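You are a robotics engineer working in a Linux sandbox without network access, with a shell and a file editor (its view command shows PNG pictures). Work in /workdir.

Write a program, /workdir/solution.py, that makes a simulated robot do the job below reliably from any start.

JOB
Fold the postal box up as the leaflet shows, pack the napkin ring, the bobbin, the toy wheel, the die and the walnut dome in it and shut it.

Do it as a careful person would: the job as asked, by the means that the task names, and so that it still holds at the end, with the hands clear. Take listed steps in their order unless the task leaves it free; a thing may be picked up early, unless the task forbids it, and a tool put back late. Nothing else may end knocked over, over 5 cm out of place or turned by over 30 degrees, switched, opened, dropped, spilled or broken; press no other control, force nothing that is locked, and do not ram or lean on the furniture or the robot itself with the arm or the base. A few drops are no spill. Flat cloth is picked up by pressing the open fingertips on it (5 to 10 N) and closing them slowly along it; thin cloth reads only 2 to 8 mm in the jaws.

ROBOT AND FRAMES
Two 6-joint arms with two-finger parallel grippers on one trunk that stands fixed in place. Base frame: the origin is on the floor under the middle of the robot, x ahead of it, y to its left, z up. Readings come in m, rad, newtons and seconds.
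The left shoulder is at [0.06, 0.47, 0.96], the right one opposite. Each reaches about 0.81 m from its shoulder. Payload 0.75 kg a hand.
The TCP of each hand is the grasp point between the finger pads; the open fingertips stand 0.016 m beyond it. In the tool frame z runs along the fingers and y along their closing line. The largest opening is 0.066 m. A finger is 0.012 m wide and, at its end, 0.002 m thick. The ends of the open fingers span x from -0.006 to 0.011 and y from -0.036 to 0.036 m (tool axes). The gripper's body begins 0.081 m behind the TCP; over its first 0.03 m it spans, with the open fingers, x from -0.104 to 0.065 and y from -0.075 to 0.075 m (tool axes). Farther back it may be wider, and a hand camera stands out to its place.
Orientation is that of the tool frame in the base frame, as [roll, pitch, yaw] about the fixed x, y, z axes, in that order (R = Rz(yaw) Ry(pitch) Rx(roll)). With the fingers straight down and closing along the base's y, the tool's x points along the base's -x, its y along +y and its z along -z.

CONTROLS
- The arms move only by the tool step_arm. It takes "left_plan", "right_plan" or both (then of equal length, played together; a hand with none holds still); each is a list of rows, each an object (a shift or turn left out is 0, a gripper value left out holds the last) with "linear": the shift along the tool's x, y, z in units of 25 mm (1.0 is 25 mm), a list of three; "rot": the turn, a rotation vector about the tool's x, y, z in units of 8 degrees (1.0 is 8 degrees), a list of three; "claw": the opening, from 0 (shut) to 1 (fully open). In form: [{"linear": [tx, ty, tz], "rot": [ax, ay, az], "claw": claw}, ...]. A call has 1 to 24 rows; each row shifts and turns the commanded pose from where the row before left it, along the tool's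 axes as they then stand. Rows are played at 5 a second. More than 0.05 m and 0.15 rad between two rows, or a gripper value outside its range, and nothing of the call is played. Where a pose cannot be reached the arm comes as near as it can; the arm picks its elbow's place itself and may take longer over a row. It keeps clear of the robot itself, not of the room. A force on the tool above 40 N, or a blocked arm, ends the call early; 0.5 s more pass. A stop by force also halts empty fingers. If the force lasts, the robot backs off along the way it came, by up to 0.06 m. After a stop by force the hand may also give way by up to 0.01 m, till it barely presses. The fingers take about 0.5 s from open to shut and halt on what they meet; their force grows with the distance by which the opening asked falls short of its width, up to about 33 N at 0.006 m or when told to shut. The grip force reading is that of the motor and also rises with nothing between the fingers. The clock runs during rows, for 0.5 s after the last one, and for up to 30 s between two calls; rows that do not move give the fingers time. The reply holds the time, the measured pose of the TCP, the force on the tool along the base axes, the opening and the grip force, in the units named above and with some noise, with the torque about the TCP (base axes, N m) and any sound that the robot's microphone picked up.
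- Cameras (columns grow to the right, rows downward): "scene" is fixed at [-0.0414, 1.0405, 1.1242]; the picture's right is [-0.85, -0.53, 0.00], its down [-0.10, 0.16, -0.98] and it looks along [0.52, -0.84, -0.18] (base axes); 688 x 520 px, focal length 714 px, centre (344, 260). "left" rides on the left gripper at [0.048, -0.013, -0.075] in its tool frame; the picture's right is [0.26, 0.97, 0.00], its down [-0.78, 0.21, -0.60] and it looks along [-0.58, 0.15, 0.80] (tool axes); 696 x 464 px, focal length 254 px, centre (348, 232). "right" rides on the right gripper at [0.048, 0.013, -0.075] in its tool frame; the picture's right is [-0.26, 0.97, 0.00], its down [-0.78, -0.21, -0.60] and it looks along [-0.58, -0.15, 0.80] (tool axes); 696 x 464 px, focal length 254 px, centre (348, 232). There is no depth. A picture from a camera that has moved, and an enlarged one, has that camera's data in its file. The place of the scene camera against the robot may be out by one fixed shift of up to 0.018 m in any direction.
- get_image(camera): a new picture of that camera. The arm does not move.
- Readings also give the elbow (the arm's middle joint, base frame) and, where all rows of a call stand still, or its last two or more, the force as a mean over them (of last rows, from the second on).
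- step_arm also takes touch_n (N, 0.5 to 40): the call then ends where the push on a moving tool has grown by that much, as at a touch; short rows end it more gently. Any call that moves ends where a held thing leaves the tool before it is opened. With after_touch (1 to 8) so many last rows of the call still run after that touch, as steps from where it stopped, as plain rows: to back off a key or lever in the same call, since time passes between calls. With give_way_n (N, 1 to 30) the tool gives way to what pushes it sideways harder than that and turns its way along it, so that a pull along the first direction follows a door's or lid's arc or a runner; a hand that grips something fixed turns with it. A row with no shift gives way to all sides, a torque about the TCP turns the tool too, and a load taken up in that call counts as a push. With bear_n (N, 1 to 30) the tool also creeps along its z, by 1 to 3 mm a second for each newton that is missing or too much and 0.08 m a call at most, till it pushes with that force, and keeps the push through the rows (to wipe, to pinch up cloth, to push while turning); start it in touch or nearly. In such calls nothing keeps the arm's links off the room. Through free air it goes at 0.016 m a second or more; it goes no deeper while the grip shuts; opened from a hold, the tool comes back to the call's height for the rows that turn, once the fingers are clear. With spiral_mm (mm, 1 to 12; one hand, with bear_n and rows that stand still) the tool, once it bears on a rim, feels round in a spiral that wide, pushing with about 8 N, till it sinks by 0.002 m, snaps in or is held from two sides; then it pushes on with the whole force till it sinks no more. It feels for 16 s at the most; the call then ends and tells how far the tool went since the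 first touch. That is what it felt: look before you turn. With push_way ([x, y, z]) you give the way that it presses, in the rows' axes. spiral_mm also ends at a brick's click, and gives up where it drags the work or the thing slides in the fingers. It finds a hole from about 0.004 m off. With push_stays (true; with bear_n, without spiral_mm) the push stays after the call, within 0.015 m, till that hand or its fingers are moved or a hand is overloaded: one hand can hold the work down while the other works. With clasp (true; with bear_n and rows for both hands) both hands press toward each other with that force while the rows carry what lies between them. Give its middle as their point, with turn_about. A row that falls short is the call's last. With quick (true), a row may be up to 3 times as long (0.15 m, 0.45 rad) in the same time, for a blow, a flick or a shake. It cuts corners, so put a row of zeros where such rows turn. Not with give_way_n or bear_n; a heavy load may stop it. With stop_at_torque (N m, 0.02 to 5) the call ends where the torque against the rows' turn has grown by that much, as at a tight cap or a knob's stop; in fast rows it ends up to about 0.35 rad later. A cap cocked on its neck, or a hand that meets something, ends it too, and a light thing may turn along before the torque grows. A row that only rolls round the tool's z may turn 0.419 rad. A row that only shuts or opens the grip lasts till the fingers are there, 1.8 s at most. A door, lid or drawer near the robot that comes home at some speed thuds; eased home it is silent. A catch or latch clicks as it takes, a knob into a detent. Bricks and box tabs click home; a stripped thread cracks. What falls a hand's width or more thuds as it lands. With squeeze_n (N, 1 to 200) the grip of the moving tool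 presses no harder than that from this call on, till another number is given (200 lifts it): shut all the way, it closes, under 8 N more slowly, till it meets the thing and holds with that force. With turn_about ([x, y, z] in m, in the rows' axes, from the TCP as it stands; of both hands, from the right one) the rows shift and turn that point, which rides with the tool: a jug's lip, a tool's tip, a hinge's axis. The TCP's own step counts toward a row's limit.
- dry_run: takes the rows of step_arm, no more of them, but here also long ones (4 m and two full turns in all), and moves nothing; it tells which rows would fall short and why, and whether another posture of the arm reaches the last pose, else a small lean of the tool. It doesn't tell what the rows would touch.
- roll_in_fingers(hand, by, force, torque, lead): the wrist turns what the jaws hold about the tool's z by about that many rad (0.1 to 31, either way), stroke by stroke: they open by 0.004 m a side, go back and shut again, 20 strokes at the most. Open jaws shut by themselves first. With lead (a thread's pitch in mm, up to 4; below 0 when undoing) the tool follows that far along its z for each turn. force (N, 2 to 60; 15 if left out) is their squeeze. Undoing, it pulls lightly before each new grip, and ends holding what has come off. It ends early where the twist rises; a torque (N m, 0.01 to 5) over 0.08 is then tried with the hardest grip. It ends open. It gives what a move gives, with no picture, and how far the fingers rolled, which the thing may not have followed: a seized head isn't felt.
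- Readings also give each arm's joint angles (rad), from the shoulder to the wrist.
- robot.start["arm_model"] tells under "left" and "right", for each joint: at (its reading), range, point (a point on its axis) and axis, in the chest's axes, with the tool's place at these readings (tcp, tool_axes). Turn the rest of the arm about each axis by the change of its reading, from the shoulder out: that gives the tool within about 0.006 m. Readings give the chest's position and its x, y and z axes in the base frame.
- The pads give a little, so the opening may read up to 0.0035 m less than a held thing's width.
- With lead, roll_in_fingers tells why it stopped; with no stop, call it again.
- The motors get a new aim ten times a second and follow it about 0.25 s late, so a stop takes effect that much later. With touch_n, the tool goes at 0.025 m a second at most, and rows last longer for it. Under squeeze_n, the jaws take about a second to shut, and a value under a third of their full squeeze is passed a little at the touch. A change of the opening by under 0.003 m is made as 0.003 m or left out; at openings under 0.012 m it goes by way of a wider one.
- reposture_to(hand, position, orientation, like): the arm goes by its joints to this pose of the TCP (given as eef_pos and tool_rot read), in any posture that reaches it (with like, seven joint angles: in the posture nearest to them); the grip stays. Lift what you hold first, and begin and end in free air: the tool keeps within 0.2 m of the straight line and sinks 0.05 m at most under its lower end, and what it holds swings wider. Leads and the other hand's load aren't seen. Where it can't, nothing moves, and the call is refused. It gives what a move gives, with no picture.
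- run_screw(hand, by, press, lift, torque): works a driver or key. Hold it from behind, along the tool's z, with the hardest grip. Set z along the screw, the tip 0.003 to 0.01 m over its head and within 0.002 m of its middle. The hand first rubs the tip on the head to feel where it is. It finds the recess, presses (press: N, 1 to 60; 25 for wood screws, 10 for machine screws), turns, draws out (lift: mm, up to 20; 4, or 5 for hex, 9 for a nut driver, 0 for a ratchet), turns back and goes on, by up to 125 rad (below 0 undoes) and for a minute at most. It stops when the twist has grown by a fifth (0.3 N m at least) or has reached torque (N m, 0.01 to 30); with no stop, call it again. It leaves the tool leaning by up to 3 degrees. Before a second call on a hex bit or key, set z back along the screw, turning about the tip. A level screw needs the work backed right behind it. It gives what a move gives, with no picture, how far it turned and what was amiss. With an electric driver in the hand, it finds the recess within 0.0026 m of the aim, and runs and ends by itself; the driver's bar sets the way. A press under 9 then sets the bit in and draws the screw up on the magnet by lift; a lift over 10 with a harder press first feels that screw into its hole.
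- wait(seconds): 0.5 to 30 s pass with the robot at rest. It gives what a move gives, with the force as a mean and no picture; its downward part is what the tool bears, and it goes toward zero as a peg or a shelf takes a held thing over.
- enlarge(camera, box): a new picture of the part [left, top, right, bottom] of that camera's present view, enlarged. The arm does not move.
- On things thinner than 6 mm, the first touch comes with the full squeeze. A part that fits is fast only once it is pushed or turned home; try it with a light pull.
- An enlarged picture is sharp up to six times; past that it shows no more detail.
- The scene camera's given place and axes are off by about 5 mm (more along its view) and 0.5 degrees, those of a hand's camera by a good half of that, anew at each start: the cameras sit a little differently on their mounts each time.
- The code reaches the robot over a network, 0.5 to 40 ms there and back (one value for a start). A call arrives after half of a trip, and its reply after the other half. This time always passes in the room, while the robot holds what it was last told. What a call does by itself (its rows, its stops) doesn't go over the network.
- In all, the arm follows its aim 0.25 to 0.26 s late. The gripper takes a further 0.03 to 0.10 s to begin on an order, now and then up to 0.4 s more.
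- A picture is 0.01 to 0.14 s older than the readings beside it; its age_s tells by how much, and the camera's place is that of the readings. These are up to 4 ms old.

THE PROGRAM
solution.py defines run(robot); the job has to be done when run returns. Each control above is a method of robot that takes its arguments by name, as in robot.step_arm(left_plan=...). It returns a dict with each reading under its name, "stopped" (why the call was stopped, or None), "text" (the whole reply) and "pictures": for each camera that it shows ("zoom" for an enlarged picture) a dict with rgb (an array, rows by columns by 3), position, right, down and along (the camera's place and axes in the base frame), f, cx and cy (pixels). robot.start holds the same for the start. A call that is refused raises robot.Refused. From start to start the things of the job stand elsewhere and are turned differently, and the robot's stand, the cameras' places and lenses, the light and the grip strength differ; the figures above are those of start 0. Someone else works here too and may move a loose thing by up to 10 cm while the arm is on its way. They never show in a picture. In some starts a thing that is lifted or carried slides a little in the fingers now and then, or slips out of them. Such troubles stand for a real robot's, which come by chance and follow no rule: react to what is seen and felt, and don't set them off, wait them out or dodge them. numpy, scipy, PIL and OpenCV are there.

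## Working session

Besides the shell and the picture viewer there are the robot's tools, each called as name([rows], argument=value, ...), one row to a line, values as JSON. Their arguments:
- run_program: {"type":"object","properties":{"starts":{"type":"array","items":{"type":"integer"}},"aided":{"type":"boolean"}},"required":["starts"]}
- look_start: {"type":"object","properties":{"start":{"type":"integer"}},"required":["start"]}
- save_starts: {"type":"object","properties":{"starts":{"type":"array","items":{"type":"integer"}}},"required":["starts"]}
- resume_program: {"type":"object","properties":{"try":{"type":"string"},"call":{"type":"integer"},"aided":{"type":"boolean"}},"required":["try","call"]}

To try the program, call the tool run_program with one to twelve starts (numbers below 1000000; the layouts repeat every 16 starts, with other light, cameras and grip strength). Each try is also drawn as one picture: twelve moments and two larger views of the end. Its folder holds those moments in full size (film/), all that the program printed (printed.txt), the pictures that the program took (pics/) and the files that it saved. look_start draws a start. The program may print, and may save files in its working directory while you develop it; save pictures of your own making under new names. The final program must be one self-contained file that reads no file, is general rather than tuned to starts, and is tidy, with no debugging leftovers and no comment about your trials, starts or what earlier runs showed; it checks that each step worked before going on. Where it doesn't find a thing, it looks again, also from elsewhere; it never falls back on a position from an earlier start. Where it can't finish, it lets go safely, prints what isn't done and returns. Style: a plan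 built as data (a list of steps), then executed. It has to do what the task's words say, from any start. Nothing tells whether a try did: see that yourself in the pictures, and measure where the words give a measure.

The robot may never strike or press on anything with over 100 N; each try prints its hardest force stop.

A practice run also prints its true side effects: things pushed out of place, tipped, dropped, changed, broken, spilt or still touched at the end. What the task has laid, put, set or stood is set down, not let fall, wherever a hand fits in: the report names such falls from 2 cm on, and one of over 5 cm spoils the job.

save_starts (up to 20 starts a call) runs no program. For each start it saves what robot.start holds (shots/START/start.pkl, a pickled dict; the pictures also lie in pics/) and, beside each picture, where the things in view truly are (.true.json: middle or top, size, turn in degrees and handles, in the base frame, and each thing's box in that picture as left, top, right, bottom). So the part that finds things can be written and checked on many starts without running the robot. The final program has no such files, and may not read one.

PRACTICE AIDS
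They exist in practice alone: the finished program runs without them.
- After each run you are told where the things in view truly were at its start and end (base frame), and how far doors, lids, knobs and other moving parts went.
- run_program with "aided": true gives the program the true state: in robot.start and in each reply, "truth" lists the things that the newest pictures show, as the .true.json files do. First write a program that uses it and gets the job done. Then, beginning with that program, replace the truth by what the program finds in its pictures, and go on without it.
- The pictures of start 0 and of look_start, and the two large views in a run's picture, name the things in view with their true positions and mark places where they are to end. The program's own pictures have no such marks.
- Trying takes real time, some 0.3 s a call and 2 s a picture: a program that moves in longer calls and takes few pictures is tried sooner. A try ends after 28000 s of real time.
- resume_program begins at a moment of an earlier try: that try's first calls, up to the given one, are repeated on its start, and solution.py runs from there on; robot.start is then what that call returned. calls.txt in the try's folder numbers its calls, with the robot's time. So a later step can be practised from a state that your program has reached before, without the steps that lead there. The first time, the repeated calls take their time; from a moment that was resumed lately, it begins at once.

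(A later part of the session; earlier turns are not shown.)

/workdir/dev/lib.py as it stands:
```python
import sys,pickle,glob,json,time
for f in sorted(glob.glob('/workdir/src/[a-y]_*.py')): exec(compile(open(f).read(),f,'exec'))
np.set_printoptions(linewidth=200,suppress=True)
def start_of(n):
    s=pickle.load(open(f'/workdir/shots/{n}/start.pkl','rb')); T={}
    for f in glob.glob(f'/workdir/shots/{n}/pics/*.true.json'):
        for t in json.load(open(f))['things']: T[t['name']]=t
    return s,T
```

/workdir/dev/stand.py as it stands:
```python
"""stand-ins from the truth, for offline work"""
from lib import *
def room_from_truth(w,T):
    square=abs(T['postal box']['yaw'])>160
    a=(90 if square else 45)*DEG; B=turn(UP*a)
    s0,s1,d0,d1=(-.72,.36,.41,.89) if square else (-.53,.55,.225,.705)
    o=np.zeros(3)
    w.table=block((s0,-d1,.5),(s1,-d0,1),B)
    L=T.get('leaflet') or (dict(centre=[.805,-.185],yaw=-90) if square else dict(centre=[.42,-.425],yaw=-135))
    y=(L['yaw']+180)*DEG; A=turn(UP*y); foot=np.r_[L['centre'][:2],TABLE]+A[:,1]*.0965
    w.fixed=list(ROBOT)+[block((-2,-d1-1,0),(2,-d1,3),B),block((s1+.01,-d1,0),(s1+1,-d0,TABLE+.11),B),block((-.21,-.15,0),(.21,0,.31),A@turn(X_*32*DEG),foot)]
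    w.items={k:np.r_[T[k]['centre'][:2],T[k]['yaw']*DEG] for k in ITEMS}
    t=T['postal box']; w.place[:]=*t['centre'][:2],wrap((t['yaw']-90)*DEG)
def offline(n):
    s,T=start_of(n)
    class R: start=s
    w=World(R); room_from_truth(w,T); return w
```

```bash
cd /workdir; cat src/d_arm.py; cat dev/rig.py; cat src/m_run.py
```

```text
# ---------------------------------------------------------------- the arms

JOINTS = [0, 1, 3, 4, 5, 6]     # the six real joints among the seven readings
STIFFNESS = np.array([140, 265, 250, 55, 170, 24])              # N m / rad
DRAG = np.array([2, 20, 7, 3, 5, 3]) * 1e-3                     # lag of a joint that moves on, rad
PRESSED_DRAG = np.array([2, 10, 5, 3, 5, 3]) * 1e-3             # the same while a press takes the arm's weight
PRESSED_BIAS = np.array([0, 16, -6, 0, 0, 0]) * 1e-3
OPEN = 0.066                    # largest opening
TIP = np.array([2.75, 0, 16]) * MM                              # between the fingertips, tool frame


def shoulder(hand):
    return np.array([0.06, 0.47 if hand == "left" else -0.47, 0.96])


def forward(hand, q):
    """TCP, tool axes and Jacobian at these joint angles."""
    s = -1 if hand == "left" else 1
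    p, R, points, spin = shoulder(hand), np.eye(3), [], []
    links = ((0, 0, 0), (0.06, 0, 0.3), (0, 0, 0.3), (0, 0, 0), (0, 0, 0), (0, 0, 0.2))
    for angle, axis, link in zip(q, (s * UP, Y_, Y_, s * UP, Y_, s * UP), links):
        points.append(p)
        spin.append(R @ axis)
        R = R @ turn(axis * angle)
        p = p + R @ link
    return p, R, np.vstack([np.cross(spin, p - np.array(points)).T, np.array(spin).T])


def inverse(hand, p, R):
    """Joint angles (elbow up, wrist bent down) for tool poses; NaN where they are out of reach."""
    s = -1 if hand == "left" else 1
    w = p - 0.2 * R[..., 2] - shoulder(hand)
    r = np.hypot(w[..., 0], w[..., 1])
    far, upper, bend = np.hypot(r, w[..., 2]), np.hypot(0.06, 0.3), np.arctan2(0.06, 0.3)
    with np.errstate(invalid="ignore"):
        lift = np.arctan2(r, w[..., 2]) - np.arccos((upper ** 2 + far ** 2 - 0.09) / (2 * upper * far)) - bend
        elbow = np.pi - np.arccos((upper ** 2 + 0.09 - far ** 2) / (0.6 * upper)) + bend
    waist = np.arctan2(w[..., 1], w[..., 0])
    cw, sw, ce, se = np.cos(waist), np.sin(waist), np.cos(lift + elbow), np.sin(lift + elbow)
    forearm = np.stack([np.stack(row, -1) for row in (
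        (cw * ce, sw * ce, -se), (-sw, cw, 0 * cw), (cw * se, sw * se, ce))], -2)
    M = forearm @ R
    return np.stack([s * waist, lift, elbow, s * np.arctan2(M[..., 1, 2], M[..., 0, 2]),
                     np.arccos(np.clip(M[..., 2, 2], -1, 1)), s * np.arctan2(M[..., 2, 1], -M[..., 2, 0])], -1)


def pressing(J, lag):
    """The downward force that a lag of the three big joints stands for."""
    return -np.linalg.solve(J[:3, :3].T, (STIFFNESS * lag)[:3])[2]


class Arm:
    """One arm: its readings, its calibration, and moves that allow for its joints' friction."""

    def __init__(self, robot, hand, errors):
        self.robot, self.hand = robot, hand
        self.errors = errors    # joint offsets, tool shift, base shift, and what is left over near here
        self.read(robot.start)
        sag = self.q[[1, 2, 4]].sum() - np.pi                   # the hand starts out told to point straight down
        self.command = forward(hand, (self.q - sag * np.array([0, 0.65, 0.3, 0, 0.05, 0])) * [1, 1, 1, 0, 1, 1])[:2]
        self.goal = self.q.copy()
        self.opening = OPEN
        self.sense = np.zeros(6)                                # the way that each joint last moved
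        self.bias = np.array([0, -18, 0, 0, 0, 0]) * 1e-3       # lag that is left in free air
        self.trim = np.zeros(6)                                 # lag that is left under a press
        self.boost = 0.0                                        # force that a press has fallen short by
        self.travel = 0.0
        self.mount = nominal_mount(hand)
        self.view = None                                        # a view with the open fingers in it

    def read(self, reply):
        h = self.hand
        R = Rotation.from_euler("xyz", reply[h + "_tool_rot"]).as_matrix()
        self.q = inverse(h, np.array(reply[h + "_eef_pos"]), R)
        joints = np.array(reply[h + "_joint angles"])[JOINTS]
        if not np.abs(self.q - joints).max() < 0.02:
            self.q = joints
        self.force = np.array(reply.get(h + "_mean force", reply[h + "_force"]))
        self.torque = np.array(reply[h + "_wrist_torque"])
        self.width = reply[h + "_grip_width"]
        self.squeeze = reply[h + "_finger_force"]
        self.text = reply["text"]

    def pose(self, q=None):
        """Best estimate of the true TCP and tool axes."""
        e = self.errors
        p, R, _ = forward(self.hand, (self.q if q is None else q) + e[:6])
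        return p + R @ e[6:9] + e[9:12] + e[12:15], turn(e[15:18]) @ R

    def tip(self, finger=0):
        """Where a fingertip (1 or -1 along the tool's y), or the point between them, is."""
        p, R = self.pose()
        return p + R @ (TIP + Y_ * finger * self.width / 2)

    def joints_for(self, p, R):
        e = self.errors
        R = turn(-e[15:18]) @ R
        return inverse(self.hand, p - R @ e[6:9] - e[9:12] - e[12:15], R) - e[:6]

    def rows(self, q, opening, force=0.0, finger=0, shove=np.zeros(3), quick=False):
        """Rows that lead on to these joint angles, with what friction and a press on a fingertip ask for."""
        change = q - self.goal
        self.sense = np.clip(self.sense + change / 0.002, -1, 1)
        self.travel += np.abs(change).max()
        self.goal = q
        _, R, J = forward(self.hand, q)
        lever = R @ (TIP + Y_ * finger * self.width / 2)
        aim = q + self.bias + DRAG * self.sense
        if force:
            load = -J.T @ np.r_[UP, cross(lever, UP)] / STIFFNESS
            aim = q + self.bias + min(force / 14, 1) * PRESSED_BIAS + PRESSED_DRAG * self.sense + self.trim
            aim += load * force + load * (self.boost - pressing(J, self.trim)) * [1, 1, 1, 0, 0, 0]
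        aim += J.T @ np.r_[shove, cross(lever, shove)] / STIFFNESS
        p, R, _ = forward(self.hand, aim)
        (p0, R0), rows = self.command, []
        shift, spin = p - p0, turn_of(R0.T @ R)
        n = int(max(np.linalg.norm(shift) / 0.049, np.linalg.norm(spin) / 0.145) / (3 if quick else 1)) + 1
        for k in range(n):
            rows.append({"linear": (R0.T @ shift / n / 0.025).tolist(), "rot": (spin / n / (8 * DEG)).tolist()})
            if opening != self.opening:
                rows[-1]["claw"] = float(np.clip((self.opening + (opening - self.opening) * (k + 1) / n) / OPEN, 0, 1))
            R0 = R0 @ turn(spin / n)
        self.command, self.opening = (p, R), opening
        return rows

    def play(self, path, **options):
        """Go through a list of aims. Card that leaves the fingers is no reason to stay stopped."""
        path = list(path)
        while path:
            rows, ends = [], []
            while len(ends) < len(path) and len(rows) < 19:
                rows += self.rows(*path[len(ends)], quick=options.get("quick"))
                ends.append(len(rows))
            reply = self.robot.step_arm(**{self.hand + "_plan": rows}, **options)
            self.read(reply)
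            done = len(ends)
            if reply["stopped"]:
                self.command, self.goal = forward(self.hand, self.q)[:2], self.q.copy()
                if "left the tool" not in reply["stopped"]:
                    raise Failed(f"the {self.hand} arm was {reply['stopped']}")
                row = re.search(r"row (\d+)", reply["stopped"])
                done, self.opening = np.searchsorted(ends, int(row[1]) if row else len(rows)), self.width
            del path[:done]

    def line(self, poses, opening, step, spin):
        """Joint angles and openings along straight lines through poses, each (p, R) or (p, R, opening)."""
        (p0, R0), o0, path = self.pose(self.goal), self.opening, []
        for p, R, *given in poses:
            o = given[0] if given else o0 if opening is None else opening
            w = turn_of(R0.T @ R)
            n = int(max(np.linalg.norm(p - p0) / step, np.linalg.norm(w) / spin)) + 1
            for t in np.arange(1, n + 1) / n:
                q = self.joints_for(p0 + (p - p0) * t, R0 @ turn(w * t))
                if np.isnan(q).any():
                    raise Failed(f"out of the {self.hand} arm's reach")
                path.append((q, o if t == 1 else o0 + (o - o0) * t))
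            p0, R0, o0 = p, R, o
        return path

    def learn(self, start):
        """After a move in free air, take the lag that is left into the joints' bias."""
        if np.linalg.norm(self.pose(self.goal)[0] - self.pose()[0]) > 0.022:
            self.command, self.goal = forward(self.hand, self.q)[:2], self.q.copy()
            raise Failed(f"the {self.hand} arm fell short")
        moved = (np.abs(self.q - start) > 0.004) & (np.abs(self.sense) == 1)
        self.bias += np.where(moved, 0.8, 0.5) * np.clip(self.goal - self.q, -0.03, 0.03)
        self.bias = np.clip(self.bias, -0.045, 0.045)

    def move(self, poses, opening=None, step=6 * MM, spin=3 * DEG, rest=1, free=False, **options):
        """Go along straight lines through true tool poses."""
        start, path = self.q, self.line(poses, opening, step, spin)
        self.trim, self.boost = np.zeros(6), 0.0
        self.play(path + path[-1:] * rest, **options)
        if free:
            self.learn(start)

    def press(self, poses, force, finger=0, opening=None, step=6 * MM, spin=3 * DEG, shove=np.zeros(3), **options):
        """Go through poses while a fingertip bears down; what is amiss is made up for in the next call."""
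        if not self.trim.any():
            self.sense[1:3] = 0
        qs, openings = zip(*self.line(poses, opening, step, spin))
        if openings[-1] != self.opening:                        # the fingers answer a row sooner than the arm
            qs, openings = qs + qs[-1:], (self.opening,) + openings
        self.play([(q, o, force, finger, shove) for q, o in zip(qs, openings)], **options)
        self.adapt(force)

    def push(self, poses, forces, finger, **options):
        """Go through poses while a fingertip meets the given force at each."""
        self.trim, self.boost = np.zeros(6), 0.0
        path = [(self.joints_for(p, R), opening, 0, finger, force) for (p, R, opening), force in zip(poses, forces)]
        if np.isnan([step[0] for step in path]).any():
            raise Failed(f"out of the {self.hand} arm's reach")
        self.play(path + path[-1:], **options)

    def insist(self, pose, force, finger, more=8.0):
        """Push on along a force, by up to so many newtons, till the fingertip is where the pose has it."""
        way, added = unit(force), 0.0
        for _ in range(3):
            short = (pose[0] + pose[1] @ (TIP + Y_ * finger * pose[2] / 2) - self.tip(finger)) @ way
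            if short < 1.2 * MM or added >= more:
                break
            added = min(more, added + short / MM)
            self.push([pose], [force + way * added], finger)

    def bear(self, pose, force, finger=0, shares=(0.5, 0.85, 1)):
        """Build up a press at one pose. What the resting joints' friction holds back comes once they move."""
        for share in shares:
            self.press([pose], force * share, finger)
            self.boost = min(self.boost, 3)
            if self.force[2] > force - 2:
                break

    def adapt(self, force):
        J, miss = forward(self.hand, self.q)[2], self.goal - self.q
        miss -= np.linalg.lstsq(J, np.eye(6)[2] * (J[2] @ miss), rcond=0.01)[0]
        self.trim = np.clip(self.trim + 0.6 * miss, -0.06, 0.06)
        self.boost = np.clip(self.boost + 0.6 * (force - self.force[2]), -14, 14)

    def swing(self, postures, opening=None):
        """A move by the joints, in free air."""
        corners = np.array([self.goal, *np.atleast_2d(postures)])
        if np.isnan(corners).any():
            raise Failed(f"out of the {self.hand} arm's reach")
        start = self.q
        way = np.r_[0, np.cumsum((np.abs(np.diff(corners, axis=0)) * [1, 1, 1, 0.6, 0.6, 0.6]).max(1) + 1e-9)]
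        n = int(way[-1] / 0.07) + 2
        at = way[-1] * (1 - np.cos(np.pi * np.r_[1:n + 1, n] / n)) / 2
        opening = self.opening if opening is None else opening
        self.play([(np.array([np.interp(s, way, joint) for joint in corners.T]), opening) for s in at])
        self.learn(start)

    def settle(self, p, R, within=0.8 * MM, tries=3):
        """Come to rest at a pose in free air."""
        for _ in range(tries):
            self.move([(p, R)], free=True)
            now, axes_now = self.pose()
            if np.linalg.norm(now - p) < within and np.linalg.norm(turn_of(axes_now @ R.T)) < 0.7 * DEG:
                break

    def grip(self, opening, **options):
        rows = [{"linear": [0, 0, 0], "claw": opening / OPEN}, {"linear": [0, 0, 0]}]
        reply = self.robot.step_arm(**{self.hand + "_plan": rows}, **options)
        self.read(reply)
        self.opening = opening
        if reply["stopped"]:
            self.command, self.goal = forward(self.hand, self.q)[:2], self.q.copy()
            if "left the tool" not in reply["stopped"]:
                raise Failed(f"the {self.hand} arm was {reply['stopped']}")
from lib import *
import lib, traceback
from stand import room_from_truth
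class Counted:
    """counts the robot's calls so that a try can be resumed at a mark"""
    def __init__(s,robot,n=0): s.r=robot; s.n=n; s.start=robot.start; s.Refused=robot.Refused; s.truth={}; s.clock=0
    def __getattr__(s,k):
        if k.startswith('_'): raise AttributeError(k)
        def call(**o):
            s.n+=1; r=getattr(s.r,k)(**o); s.clock=r.get('clock',s.clock)
            if r.get('pictures'): s.truth={t['name']:t for t in r.get('truth',[])}; TRUE.update(s.truth)
            for l in r['text'].split('\n'):
                if re.search('(?i)sound|microphone|click|thud|crack',l): print('   SOUND',s.n,l[:100])
            if k=='step_arm' and 'w' in OPT:
                h='left' if 'left_plan' in o else 'right'; a=OPT['w'].arms[h]
                LOG.append(dict(n=s.n,h=h,aim=inverse(h,*a.command),goal=a.goal.copy(),sense=a.sense.copy(),bias=a.bias.copy(),trim=a.trim.copy(),boost=a.boost,rows=len(o[h+'_plan']),r={k:v for k,v in r.items() if k.startswith(h) or k in('stopped','clock')},by=sys._getframe(2).f_code.co_name))
            if r.get('stopped'): print('   STOP',s.n,r['stopped'][:120])
            return r
        return call
LOG=[]; LAST={}; SHOTS=[]; TRUE={}; OPT=dict(level=1,sync=True,scene=False)
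def tell(w):
    d={k[11:]:round(t['now']) for k,t in w.robot.truth.items() if 'now' in t}
    for k,t in w.robot.truth.items():
        if k=='postal box': d['box']=(*t['centre'][:2],(t['yaw']-90)%360,t['tilt'])
        if k in ITEMS: d[k]=(*t['centre'],t['tilt'])
    def differs(a,b): return a!=b if np.isscalar(a) or np.isscalar(b) else (np.abs(np.subtract(a,b))>([.0025,.0025,1.5 if a[2]>1 else .002,1.5])).any()
    ch={k:v for k,v in d.items() if differs(LAST.get(k,0),v)}; LAST.update(ch)
    if ch: print('   T',w.robot.n,str(ch).replace("'",''))
_picture=World.picture
def picture(w,hand):
    pic=_picture(w,hand); n=w.robot.n
    cv2.imwrite(f'p{n:04d}.png',pic['rgb'][...,::-1]); a=w.arms[hand]
    SHOTS.append(dict(n=n,hand=hand,pic={k:v for k,v in pic.items() if k!='rgb'},cam=w.camera(hand),x=w.x.copy(),P=w.P.copy(),angles=dict(w.angles),q=a.q.copy(),width=a.width,mount=a.mount,travel=a.travel,truth=dict(TRUE),shown=list(w.robot.truth),tag=sys._getframe(1).f_code.co_name,step=OPT.get('step'),items=pickle.loads(pickle.dumps((w.items,w.packed)))))
    tell(w); return pic
World.picture=picture
def true_angles(w): return {**w.angles,**{k[11:]:t['now']*DEG for k,t in TRUE.items() if 'now' in t and k[11:] in PANELS}}
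def true_place(): t=TRUE['postal box']; return np.r_[t['centre'][:2],wrap((t['yaw']-90)*DEG)]
def scene_shot(w):
    pic=OPT['scenepic']; c,R=stated_camera(pic); t,B=box_frame(w.place)
    px,d=project(pic,c,R,t+B@(-.04,0,.06)); h=pic['f']*.17/d
    box=[int(max(0,px[0]-h*1.3)),int(max(0,px[1]-h)),int(min(688,px[0]+h*1.3)),int(min(520,px[1]+h))]
    z=w.robot.enlarge(camera='scene',box=box)['pictures']['zoom']; cv2.imwrite(f's{w.robot.n:04d}.png',z['rgb'][...,::-1]); tell(w)
def note(w,arm,tag,level=1):
    if w is None: print('     ',tag,arm.force.round()); return
    t=[(w.point_in_box(arm.tip(f))/MM).round(1) for f in (1,-1)]; g=arm.pose(arm.goal); p=arm.pose()
    B=box_frame(w.place)[1]
    print(f'  {w.robot.n} {tag}: {arm.hand[0]} tips {t[0]} {t[1]} lag {((g[0]-p[0])@B/MM).round(1)} F {(arm.force@B).round()} w {arm.width/MM:.1f}/{arm.opening/MM:.1f} sq {arm.squeeze:.0f}'.replace('  ',' ').replace('  ',' '))
    if level>1 and OPT['level']>1:
        if OPT['scene']: scene_shot(w)
        else: w.picture(arm.hand)
def report(w,route):
    B=w.table[1]; f=lambda pl:f'{(pl[:2]@B[:2,:2]*[1,-1]).round(3)} {pl[2]/DEG:.0f}'
    pl,ways,ch,_,c=route[0]; way=chosen(ways,ch)
    print(f'  route from {f(w.place)} ->',f(pl) if (pl!=w.place).any() else 'here',way.hand,f'cost {way.cost:.2f} score {1.3-c**(1/3):.2f}',{k:v for k,v in way.__dict__.items() if k in('most','flip','tilt','grip','top','figures')},(way.jaws.flip,way.jaws.lean) if hasattr(way,'jaws') else '')
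def seen(w,hand,fit,free):
    if fit is None: print('  look: no fit'); return
    ta=true_angles(w); x=w.x+fit['gain']@fit['x'][:6]; e=x[36:]-true_place()
    print(f"  {w.robot.n} look {hand[0]} n {len(fit['good'])} good {fit['good'].mean():.2f} dx {(fit['x'][:3]/MM).round(1)} err {(e[:2]/MM).round(1)} {wrap(e[2])/DEG:.1f}",{k:(round(fit['angles'][k]/DEG),round(ta[k]/DEG)) for k in free} or '')
def measure(w,hand,free,doubt):
    view=View(w.picture(hand)); SHOTS[-1]['free']=list(free); w.angles=true_angles(w)
    fit=w.fit(hand,view,free)
    if not fit or fit['good'].mean()<.7:
        print('  SYNC place'); w.shift(true_place()); w.disturbed(); fit=w.fit(hand,view,free)
    print(f'  doubt {doubt:.1f}',end=''); seen(w,hand,fit,free)
    if fit and fit['good'].mean()>.55: w.take_in(fit)
    w.angles=true_angles(w)
def spot(w,hand,name):
    w.picture(hand); SHOTS[-1]['name']=name; t=TRUE[name]; w.items[name]=np.r_[t['centre'][:2]+(w.place-true_place())[:2],t['yaw']*DEG]
def lost(w,name,at): print('LOST',name,at); raise SystemExit
def find_box(w):
    w.robot.get_image(camera='scene'); w.angles=true_angles(w); w.shift(true_place()); w.disturbed(); OPT['fails']=OPT.get('fails',0)+1
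    if OPT['fails']>OPT.get('maxfails',2): raise SystemExit
    w.inspect('right')
World.spot=spot; World.lost=lost; World.find_box=find_box
lib.note=note; lib.report=report; lib.seen=seen; lib.measure=measure
def state(w,k):
    d={k:v for k,v in w.__dict__.items() if k not in('robot','arms')}
    return pickle.dumps((d,{h:{k:v for k,v in a.__dict__.items() if k not in('robot','errors','view')} for h,a in w.arms.items()},LAST,TRUE,k))
def mark(w,k,extra=''):
    open(f'mark{w.robot.n}.pkl','wb').write(state(w,k)); print('MARK',w.robot.n,f'{w.robot.clock:.0f}s {time.time()-OPT["t0"]:.0f}s  [{k}]',extra); done()
def begin(robot,run=None,call=0,**opt):
    sys.stdout=open('out.txt','w',buffering=1); OPT.update(opt,t0=time.time())
    w=World(Counted(robot,call)); k=0; OPT['w']=w
    if run:
        d,arms,last,true,k=pickle.load(open(glob.glob(f'/workdir/runs/{run}*/mark{call}.pkl')[0],'rb'))
        w.x[:]=d.pop('x'); w.__dict__.update(d); LAST.update(last); TRUE.update(true)
        for h,a in w.arms.items(): a.__dict__.update(arms[h])
        pics=pickle.load(open(glob.glob(f'/workdir/runs/{run}*/pics.pkl')[0],'rb'))
    else: pics=robot.start['pictures']; TRUE.update({t['name']:t for t in robot.start.get('truth',[])})
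    pickle.dump(pics,open('pics.pkl','wb')); OPT['scenepic']=pics['scene']
    for h,a in w.arms.items(): a.view=View(pics[h])
    return w,k
def truth_survey(w):
    pics=w.robot.start['pictures']
    for h,a in w.arms.items(): a.mount,g=fit_mount(pics[h],h,a.width); print(h,g)
    room_from_truth(w,TRUE); w.disturbed(.005,.02); w.rest('left'); w.inspect('right'); w.rest('right'); w.inspect('left')
def go(w,k0,k1=99,levels={},plan=None):
    plan=plan or make_plan(); P=Planner(w)
    try:
        for k in range(k0,min(k1,len(plan))):
            OPT['step']=k; OPT['level']=levels.get(k,1); mark(w,k,plan[k].what); carry_out(w,P,plan[k:])
        mark(w,k+1,'end')
    except (Exception,SystemExit): traceback.print_exc(file=sys.stdout,limit=-3,chain=False)
    finally: done()
def done(): pickle.dump(SHOTS,open('shots.pkl','wb')); pickle.dump(LOG,open('log.pkl','wb'))


# ---------------------------------------------------------------- the job

def make_plan():
    plan = [Fold(f"{side} side", *angles) for side in ("right", "left") for angles in ((24, 30), (55, 68), (84, 89))]
    plan += [Ear(f"{side} {end} ear") for end in ("front", "back") for side in ("right", "left")]
    plan += [Fold("inner wall", 16, 21), Fold("inner wall", 52, 62), Fold("front wall", 13, 19), Lock()]
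    plan += [Fold(name, *angles) for name, last in (("right lid wing", (88, 94)), ("left lid wing", (88, 94)),
                                                    ("lid flap", (94, 99))) for angles in ((50, 68), last)]
    return plan + [Lift(), Swing(shut=False), *map(Pack, ITEMS), Swing(shut=True)]


def let_go(world):
    """After a mishap: take the weight off, open the fingers and lift the hands clear."""
    for arm in world.arms.values():
        try:
            p, R = arm.pose()
            if arm.tip()[2] < TABLE + 0.1 or arm.width < 0.03:
                arm.grip(min(OPEN, arm.width + 0.014), squeeze_n=200)
                arm.move([(p + UP * 0.02, R), (p + UP * 0.08, R)], step=12 * MM)
        except (Failed, world.robot.Refused) as trouble:
            print(f"While letting go: {trouble}.")


def carry_out(world, planner, steps):
    """Do the first of these steps, and try again till the pictures show it done."""
    step = steps[0]
    for _ in range(step.tries):
        if step.done(world):
            return
        try:
            way = planner.prepare(steps)
            if way.role is None:
                world.rest(HANDS[way.hand == "left"])
            step.do(world, way, *[planner] * isinstance(step, Pack))
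        except (Failed, world.robot.Refused) as trouble:
            print(f"Trying to {step.what}: {trouble}.")
            let_go(world)
            world.find_box()
    if not step.done(world):
        raise Failed(f"could not {step.what}")
```

```bash
cd /workdir; cat src/f_world.py; cat dev/o.sh; W=170 dev/o.sh 071_start3 'zzzz' | tail -75
```

```text
# ---------------------------------------------------------------- what the robot knows

LOCAL = np.r_[[0.7 * MM] * 3, [0.2 * DEG] * 3]                  # pose error that changes from place to place
ARM_ERRORS = np.r_[np.array([0.3, 0.6, 0.8, 1, 1.8, 3.5]) * DEG, [1 * MM] * 3, [2.5 * MM] * 3, LOCAL]
HANDS = ("left", "right")
SIGHT = unit([-0.13, 0, 1])                                     # where a hand camera sees clear of the fingers
ITEMS = {"napkin ring": (42, 28), "bobbin": (34, 32), "toy wheel": (41, 20), "die": (30, 30),
         "walnut dome": (40, 28)}                               # width and height, mm


def box_frame(place):
    """Origin and axes of the box frame for a place (x, y, heading), or for many."""
    x, y, heading = np.moveaxis(np.asarray(place, float), -1, 0)
    c, s, zero = np.cos(heading), np.sin(heading), 0 * x
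    B = np.stack([np.stack(row, -1) for row in ((c, -s, zero), (s, c, zero), (zero, zero, zero + 1))], -2)
    return np.stack([x, y, zero + TABLE + HALF], -1), B


def item_solid(name, at, floor=TABLE):
    width, height = np.array(ITEMS[name]) * MM
    radius = width / 2 * (1.35 if name == "die" else 1)
    return block((-radius, -radius, 0), (radius, radius, height), origin=np.r_[at[:2], floor], corner=radius)


class World:
    """The arms, the box and the things round it; one filter follows the arms' errors and the box's place."""

    def __init__(self, robot):
        self.robot = robot
        self.x = np.zeros(39)
        self.P = np.diag(np.r_[ARM_ERRORS, ARM_ERRORS, 0, 0, 0] ** 2)
        self.arms = {hand: Arm(robot, hand, self.x[18 * k:18 * k + 18]) for k, hand in enumerate(HANDS)}
        self.angles = dict.fromkeys(NAMES[1:], 0.0)
        self.table = None                                       # the top as a solid
        self.fixed = list(ROBOT)                                # solids to keep clear of
        self.items = {}                                         # x, y and turn of each thing that lies on the table
        self.packed = {}                                        # the same of each that lies in the box

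    @property
    def place(self):
        return self.x[36:]

    def to_base(self, pose):
        t, B = box_frame(self.place)
        return (t + B @ pose[0], B @ pose[1], *pose[2:])

    def to_box(self, pose):
        t, B = box_frame(self.place)
        return ((pose[0] - t) @ B, B.T @ pose[1], *pose[2:])

    def point_in_box(self, at):
        t, B = box_frame(self.place)
        return (at - t) @ B

    def disturbed(self, shift=5 * MM, spin=2 * DEG):
        """The box may have moved by about so much."""
        self.P[36:, 36:] += np.diag([shift, shift, spin]) ** 2

    def shift(self, place):
        """The box, and what is in it, has gone to another place."""
        local = {name: self.point_in_box(np.r_[at[:2], 0]) for name, at in self.packed.items()}
        self.place[:] = place
        for name, at in local.items():
            self.packed[name][:2] = self.to_base((at, np.eye(3)))[0][:2]

    def camera(self, hand):
        arm = self.arms[hand]
        p, R = arm.pose()
        return p + R @ arm.mount[0], R @ arm.mount[1]

    def picture(self, hand):
        return self.robot.get_image(camera=hand)["pictures"][hand]

    def fit(self, hand, view, free=(), reaches=(24, 16, 10, 6, 4, 3), spread=8 * DEG):
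        """Fit the card's edges in a hand's picture. Gives the fit and what the filter needs to take it in."""
        arm, k = self.arms[hand], 18 * HANDS.index(hand)
        keep, arm.travel, near = np.exp(-arm.travel / 0.7), 0.0, slice(k + 12, k + 18)
        self.x[near] *= keep
        self.P[near] *= keep
        self.P[:, near] *= keep
        self.P[near, near] += np.diag(LOCAL ** 2) * (1 - keep ** 2)
        (p, R), (t, B), c = arm.pose(), box_frame(self.place), self.camera(hand)[0]
        H, lever = np.zeros((6, 39)), np.eye(6)
        lever[:3, 3:] = -skew(c - p)
        H[:, k:k + 6], H[:, near] = lever @ forward(hand, arm.q)[2], lever
        H[:3, k + 6:k + 9], H[:3, k + 9:k + 12] = R, np.eye(3)
        H[0, 36] = H[1, 37] = H[5, 38] = -1
        H[:3, 38] = -cross(UP, c - t)
        H = np.vstack([B.T @ H[:3], B.T @ H[3:]])
        prior = np.eye(6 + len(free)) * spread ** 2
        prior[:6, :6] = S = H @ self.P @ H.T + np.diag([0.2 * MM] * 3 + [0.05 * DEG] * 3) ** 2
        fit = view.fit(*self.to_box(self.camera(hand)), self.angles, free, prior, reaches)
        return fit and dict(fit, gain=self.P @ H.T @ np.linalg.inv(S), prior=S)

    def take_in(self, fit):
        self.x += fit["gain"] @ fit["x"][:6]
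        self.P -= fit["gain"] @ (fit["prior"] - fit["cov"][:6, :6]) @ fit["gain"].T
        self.angles = fit["angles"]

    # ---- moves in free air

    def obstacles(self, hand, but=None, arms=True, thick=4 * MM):
        """All solids that this arm has to keep clear of."""
        t, B = box_frame(self.place)
        solids = self.fixed + [(t + B @ c, B @ R, half, 0) for c, R, half, _ in panel_solids(self.angles, thick)]
        solids += [item_solid(name, at) for name, at in {**self.items, **self.packed}.items() if name != but]
        if arms:
            other = self.arms[HANDS[hand == "left"]]
            solids += [block(at - 0.035, at + 0.035) for at in link_points(other.hand, other.q, *other.pose())]
            solids += hand_solids(*other.pose(), other.width)
        return solids

    def gaps(self, hand, p, R, opening):
        """How far the arm stays from everything at each of these tool poses."""
        solids = self.obstacles(hand)
        pts = np.concatenate([placed(BODY, p, R), fingers_at(p, R, opening)], -2)
        links = link_points(hand, np.nan_to_num(self.arms[hand].joints_for(p, R)), p, R)
        return np.minimum(np.minimum(distance(pts, solids), pts[..., 2] - TABLE).min(-1),
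                          distance(links, solids).min(-1) - 0.035)

    def travel(self, hand, pose):
        """Bring a hand to a pose (p, R, opening) of the base frame, over whatever stands between."""
        arm = self.arms[hand]
        start, end = arm.goal, arm.joints_for(*pose[:2])
        if np.isnan(end).any():
            raise Failed(f"out of the {hand} arm's reach")
        best = None
        for up in (0, 0.12, 0.25, 0.4, 0.6, 0.85):
            for back in (0, 0.35, 0.7)[:3 if up else 1]:
                lift = up * np.array([0, -1, back, 0, 0.3 * back, 0])
                corners = np.array([start, start + lift, end + lift, end])
                qs = np.vstack([np.linspace(a, b, int(np.abs(b - a).max() / 0.06) + 2)
                                for a, b in zip(corners, corners[1:])])
                p, R = (np.array(part) for part in zip(*map(arm.pose, qs)))
                gaps = self.gaps(hand, p, R, max(arm.width, pose[2]))
                ends = np.minimum(gaps[0] + 0.3 * np.linalg.norm(p - p[0], axis=1),
                                  gaps[-1] + 0.3 * np.linalg.norm(p - p[-1], axis=1))
                short = (np.minimum(ends - 3 * MM, 35 * MM) - gaps).max()
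                if best is None or short < best[0] - 2 * MM:
                    best = short, gaps.min() - min(gaps[0], gaps[-1], 0), corners[1:]
            if best[0] <= 0:
                break
        if best[1] < -2 * MM:
            raise Failed(f"the {hand} arm has no free way")
        arm.swing(best[2], pose[2])

    def ferry(self, hand, name, pose, height):
        """Carry a thing level to a pose, round the raised lid and whatever else stands higher."""
        arm, solids = self.arms[hand], self.obstacles(hand, name)
        (p0, R0), (p1, R1) = arm.pose(arm.goal), pose
        spin = wrap(np.arctan2(*(R1 @ R0.T)[1::-1, 0]))
        tip0, tip1, ts = p0 + R0 @ TIP, p1 + R1 @ TIP, np.linspace(0, 1, 25)[:, None]
        tip0[2], side, best = tip1[2], cross(UP, unit(tip1 - tip0 + 1e-6)), (-9, None)
        for bulge, whole in product((0, 0.06, -0.06, 0.12, -0.12, 0.2, -0.2), (0, -np.sign(spin))):
            tips = tip0 + (tip1 - tip0) * ts + side * bulge * np.sin(np.pi * ts)
            R = box_frame(ts * UP * (spin + 2 * np.pi * whole))[1] @ R0
            p = tips - R @ TIP
            q = arm.joints_for(p, R)
            if joint_margin(q) > -0.05 and np.abs(q[-1] - arm.joints_for(p1, R1)).max() < 0.1:
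                load = tips * [1, 1, 0] + UP * (TABLE + height + 0.024)
                gap = min(distance(placed(BODY, p, R), solids).min() - 0.012, distance(load, solids).min() - 0.024,
                          distance(fingers_at(p, R, arm.width), solids).min() - 0.005)
                score = min(gap, 0.004) - 0.01 * abs(bulge) - 0.002 * abs(whole)
                best = max(best, (score, list(zip(p, R))), key=lambda option: option[0])
        if best[0] < -0.008:
            raise Failed(f"there is no way to carry the {name}")
        arm.move(best[1][:1] + best[1][2::2], step=25 * MM, spin=8 * DEG, free=True)

    def rest(self, hand):
        """Draw an arm back over the robot's deck."""
        pose = tool_at(np.r_[shoulder(hand)[:2] + (0.22, 0), 1.08], -UP, Y_, 0, OPEN)
        if np.linalg.norm(self.arms[hand].pose()[0] - pose[0]) > 0.03:
            self.travel(hand, pose)

    def vantages(self, hand, target, reach, tilts, lowest=0.0):
        """Tool poses from which a hand's camera sees a point from so far, with how far the joints have to go."""
        arm = self.arms[hand]
        sights = [leaning(tilt * DEG, level(side * DEG)) for tilt in tilts for side in range(0, 360, 30 if tilt else 360)]
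        clear = axes(SIGHT, arm.mount[1][:, 0]).T
        R = np.array([axes(sight, level(yaw * DEG)) @ clear for sight in sights for yaw in range(0, 360, 20)])
        p = target - reach * R @ SIGHT - R @ arm.mount[0]
        q = arm.joints_for(p, R)
        far = (np.abs(q - arm.goal) * [1, 1, 1, 0.5, 0.5, 0.5]).max(1)
        i = np.flatnonzero((joint_margin(q[:, None]) > 0.08) & (p[:, 2] > lowest))
        i = i[self.gaps(hand, p[i], R[i], OPEN) > 0.025] if len(i) else i
        return [((p[k], R[k], OPEN), far[k]) for k in i[np.argsort(far[i])]]

    # ---- looking at the box

    def look(self, hand, free=()):
        """Check and refine the box's place from where the hand is."""
        view = View(self.picture(hand))
        fit = self.fit(hand, view, free, spread=3 * DEG)
        seen(self, hand, fit, free)
        if fit and fit["good"].mean() > 0.55:
            self.take_in(fit)

    def inspect(self, hand, free=()):
        """Look at the box from where its edges tell most about its place and these panels' angles."""
        arm, frames, options = self.arms[hand], panel_frames(self.angles), []
        pts = place_edges(frames, UP, np.isin(EDGE_PANEL, CARRIED[free[-1]] if free else range(8)))[0]
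        target = self.to_base((pts.mean(0) * 0.8, np.eye(3)))[0]
        for reach in (0.24, 0.32):
            near = self.vantages(hand, target, reach, (0, 18, 36, 52), TABLE + 0.11)[:90]
            for pose, far in near[:10] + near[10::3]:
                camera = self.to_box((pose[0] + pose[1] @ arm.mount[0], pose[1] @ arm.mount[1]))
                options.append((arm.view.doubt(*camera, self.angles, free) + 0.8 * far, pose))
        if not options:
            raise Failed(f"the {hand} hand can't see the box")
        self.travel(hand, min(options, key=lambda option: option[0])[1])
        measure(self, hand, free, min(option[0] for option in options))
#!/bin/bash
# o.sh run [exclude-regex]
for f in /workdir/runs/$1*/out.txt; do echo "== $f"; grep -Ev "look [lr].*good (1.00|0.9)${2:+|$2}" $f | sed -E 's/ [rl] tips//; s/\. /  /g; s/\.\]/]/g; s/  +/ /g; s/\[ /[/g; s/ \]/]/g' | cut -c1-${W:-150}; done
 412 look l n 113 good 0.42 dx [0 0.4 0.1] err [-1.2 -8] -0.6 
 418 pin: [163.1 54.5 0.5] [158.3 54.5 0.5] lag [-0.7 0.5 1] F [-0 -1 18] w 4.8/4.0 sq 0
 422 grip: [-119.4 -90.1 22.7] [-119.1 -91.9 22.5] lag [0.6 0.3 0.4] F [-3 0 3] w 1.8/0.0 sq 33
 424 over: [-48.8 -72.9 25.7] [-49.5 -71 25.9] lag [0.2 -1.6 0.1] F [-7 1 2] w 2.1/0.0 sq 33
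 T 430 {left back ear: 83}
MARK 430 810s 117s [10] fold the inner wall to 16 degrees
 route from [0.218 0.321] 43 -> [0.29 0.337] 46 left cost 0.54 score 0.76 {'most': 34} (1, -20)
 route from [0.218 0.321] 43 -> [0.11 0.337] 46 right cost 0.06 score 1.07 {'most': 44} (-1, 10)
 438 drag: [-64.4 -8.5 0.4] [-119.6 -9.8 0.4] lag [-0.8 -2 1.1] F [10 3 13] w 55.2/56.0 sq 0
 439 drag: [-115.9 -19.2 0.3] [-171.3 -21.7 0.4] lag [1.3 -0.2 1.1] F [11 2 15] w 55.4/56.0 sq 0
 T 442 {left back ear: 82, right back ear: 80, box: (0.324, -0.145, 45.0, 0)}
 doubt 0.7 442 look r n 126 good 0.80 dx [-13.4 0.2 -0.2] err [0.2 -7.1] -0.3 
 route from [0.122 0.337] 45 -> here right cost 0.06 score 1.09 {'most': 44} (-1, 10)
 450 touch: [114.3 -0.4 1.3] [179.7 -0.5 -1.7] lag [0.5 0.4 1] F [2 2 14] w 65.5/66.0 sq 0
 453 down: [114.5 -0.5 0.7] [176.7 -0.3 -1.8] lag [-0.1 0 1.4] F [8 1 20] w 62.3/62.4 sq 0
 455 pry 1 61.4: [112.3 -1 0.6] [173.7 -0.8 1.4] lag [2.1 0.4 2] F [17 2 25] w 61.4/51.8 sq 16
 456 pry 9 60.7: [112.2 -0.7 0.7] [172.6 -0.5 9] lag [1.9 0.1 2.3] F [14 1 25] w 61.0/51.8 sq 14
 457 pry 18 59.6: [111.8 -0.8 0.7] [168.9 -0.6 18.3] lag [2.5 0.4 2.4] F [13 1 29] w 59.8/51.8 sq 11
 458 pry 27 57.8: [111.9 -0.3 1.2] [164 -0.1 26.8] lag [2.3 -0.1 2.1] F [11 -0 24] w 58.0/51.8 sq 8
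 459 pry 36 55.5: [111.4 -0.4 1.4] [157 -0.8 33.7] lag [2.8 0.3 1.9] F [12 0 20] w 55.9/48.7 sq 2
 460 pry 44 53.2: [112.2 0.8 1.6] [150.8 -0.5 38.1] lag [2 -0.5 2.1] F [11 -2 18] w 53.1/45.6 sq 6
 T 464 {inner wall: 2, wall top: 17, box: (0.319, -0.15, 46.0, 0)}
 doubt 5.2 464 look r n 168 good 0.84 dx [5.1 -0.4 -0.3] err [3 -5.7] -0.9 {'inner wall': (2, 2)}
MARK 464 873s 157s [11] fold the inner wall to 52 degrees
 route from [0.118 0.338] 45 -> here right cost 0.06 score 1.13 {'most': 44} (-1, 10)
 470 touch: [112.5 0 1.8] [176.1 -0.3 -1.6] lag [1.5 0.1 0.7] F [-12 -2 11] w 63.7/66.0 sq 0
 473 down: [114.2 -0 0.6] [174 0.3 -1.6] lag [-1.2 -0.3 1.4] F [11 1 23] w 59.8/60.6 sq 0
 475 pry 1 57.8: [112.8 -0.3 0.6] [170.8 0.1 1.5] lag [1.2 0 1.9] F [18 2 26] w 58.0/48.6 sq 9
 476 pry 9 56.6: [112.3 0 0.5] [168.5 0.3 8.7] lag [1.6 -0.3 2.2] F [13 1 25] w 56.8/48.6 sq 10
 477 pry 18 54.4: [112.2 -0.3 1.1] [164.4 -0 17.3] lag [1.7 0 1.9] F [13 1 26] w 54.7/45.5 sq 9
 478 pry 27 51.7: [114.3 0.3 1.4] [158.1 0.3 23.2] lag [1 -0.5 2.4] F [14 2 20] w 49.0/45.5 sq 9
 479 pry 36 45.4: [113.5 0.5 1.4] [151.1 0.3 27.9] lag [0.2 -0.4 1.9] F [15 2 24] w 46.0/39.4 sq 11
 STOP 480 stopped in row 4 (right hand): the held thing left the tool; the commanded pose is now the measured one
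 STOP 481 stopped in row 1 (right hand): the held thing left the tool; the commanded pose is now the measured one
 482 roll 41 97 35.1: [111.9 1.1 1.4] [138 0.7 24.3] lag [2.8 -0.9 2.5] F [8 -2 16] w 34.7/35.1 sq 0
 483 roll 44 116 23.3: [111.7 1.3 1.4] [127.7 1.1 16.6] lag [2.9 -1.3 3] F [4 -3 19] w 22.1/23.3 sq 0
 484 roll 44 135 12.2: [112.6 1.2 1.3] [121.3 1.1 9.7] lag [1.8 -1.3 2.7] F [-1 -2 18] w 12.0/12.2 sq 0
 T 489 {inner wall: 42, wall top: 22, box: (0.312, -0.155, 45.0, 0)}
 doubt 2.7 489 look r n 164 good 0.86 dx [6.6 0.1 -0.4] err [2.9 -5.1] -0.8 {'inner wall': (41, 42)}
MARK 489 918s 186s [12] fold the front wall to 13 degrees
 route from [0.109 0.336] 44 -> here right cost 0.06 score 1.24 {'most': 27} (-1, 10)
 495 touch: [76 -0.9 2.9] [142 -1.3 0.5] lag [-1.2 1.1 -0.8] F [-1 -0 11] w 66.0/66.0 sq 0
 498 down: [78.7 -1.4 1.4] [136.2 -1.4 -0.5] lag [-3 0.2 0.6] F [16 1 24] w 57.5/56.6 sq 4
 503 pry 3 44.2: [82.1 -1.8 -0.6] [118.4 -1.7 0.3] lag [5.2 0.7 3.8] F [20 1 31] w 36.3/38.2 sq 0
 T 507 {inner wall: 14, wall top: 9, box: (0.298, -0.17, 45.0, 0)}
 SYNC place
 route from [0.089 0.337] 44 -> here right cost 0.25 score 0.97 {'most': 27} (1, 20)
 515 touch: [139.8 1.1 1.8] [74.4 0.3 4.7] lag [0.5 -0.8 -1.7] F [-5 -0 10] w 65.5/66.0 sq 0
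 518 down: [136.5 1 1.2] [77.2 0.6 2.8] lag [-3.2 -0.1 -0.2] F [15 0 25] w 59.3/58.2 sq 4
 523 pry 3 45.8: [120.7 -2.4 2.9] [84.5 -1.9 1.4] lag [2.3 2.8 2.4] F [23 -0 29] w 36.3/39.8 sq 0
 T 528 {left front ear: 77, right side: 90, wall top: 8, box: (0.292, -0.175, 43.0, 0)}
 SYNC place
 route from [0.079 0.336] 43 -> [0.27 0.337] 54 left cost 0.25 score 0.98 {'most': 27} (1, -20)
 route from [0.079 0.336] 43 -> [0.15 0.337] 46 right cost 0.06 score 1.24 {'most': 27} (1, -10)
 537 drag: [32.9 -0.2 0.2] [-20.9 -1.5 0.6] lag [-1.3 -0.1 1.1] F [-12 -1 19] w 53.8/56.0 sq 0
 538 drag: [62.4 -0.6 0.3] [7.3 -3.5 0.4] lag [1.6 0.5 1.2] F [-14 -0 22] w 55.2/56.0 sq 0
 T 541 {right side: 86, wall top: 9, box: (0.338, -0.13, 45.0, 0)}
 doubt 0.7 541 look r n 127 good 0.79 dx [5.6 1 -0.4] err [2 -7.5] -0.7 
 route from [0.143 0.338] 44 -> here right cost 0.06 score 1.24 {'most': 27} (1, -10)
 T 543 {inner wall: 15}
 547 touch: [140.7 0.3 0.8] [76.5 0.5 3.5] lag [-0.8 -0.4 -1.3] F [-3 -1 9] w 64.2/66.0 sq 1
 550 down: [137.2 -0.2 0.3] [79.2 -0.2 2.2] lag [-3.4 0.6 -0.2] F [22 2 30] w 58.0/56.2 sq 5
 STOP 555 stopped in row 4 (right hand): the force on the tool passed its limit at 40 N (the readings are from after the stop); th
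Trying to fold the front wall to 13 degrees: the right arm was stopped in row 4 (right hand): the force on the tool passed its limit at 40 N (the readings are from after 
Traceback (most recent call last):
 File "/workdir/dev/rig.py", line 101, in go
 OPT['step']=k; OPT['level']=levels.get(k,1); mark(w,k,plan[k].what); carry_out(w,P,plan[k:])
 ~~~~~~~~~^^^^^^^^^^^^^^
 File "/workdir/src/m_run.py", line 40, in carry_out
 world.find_box()
 ~~~~~~~~~~~~~~^^
 File "/workdir/dev/rig.py", line 72, in find_box
 if OPT['fails']>OPT.get('maxfails',2): raise SystemExit
 ^^^^^^^^^^^^^^^^
SystemExit
```

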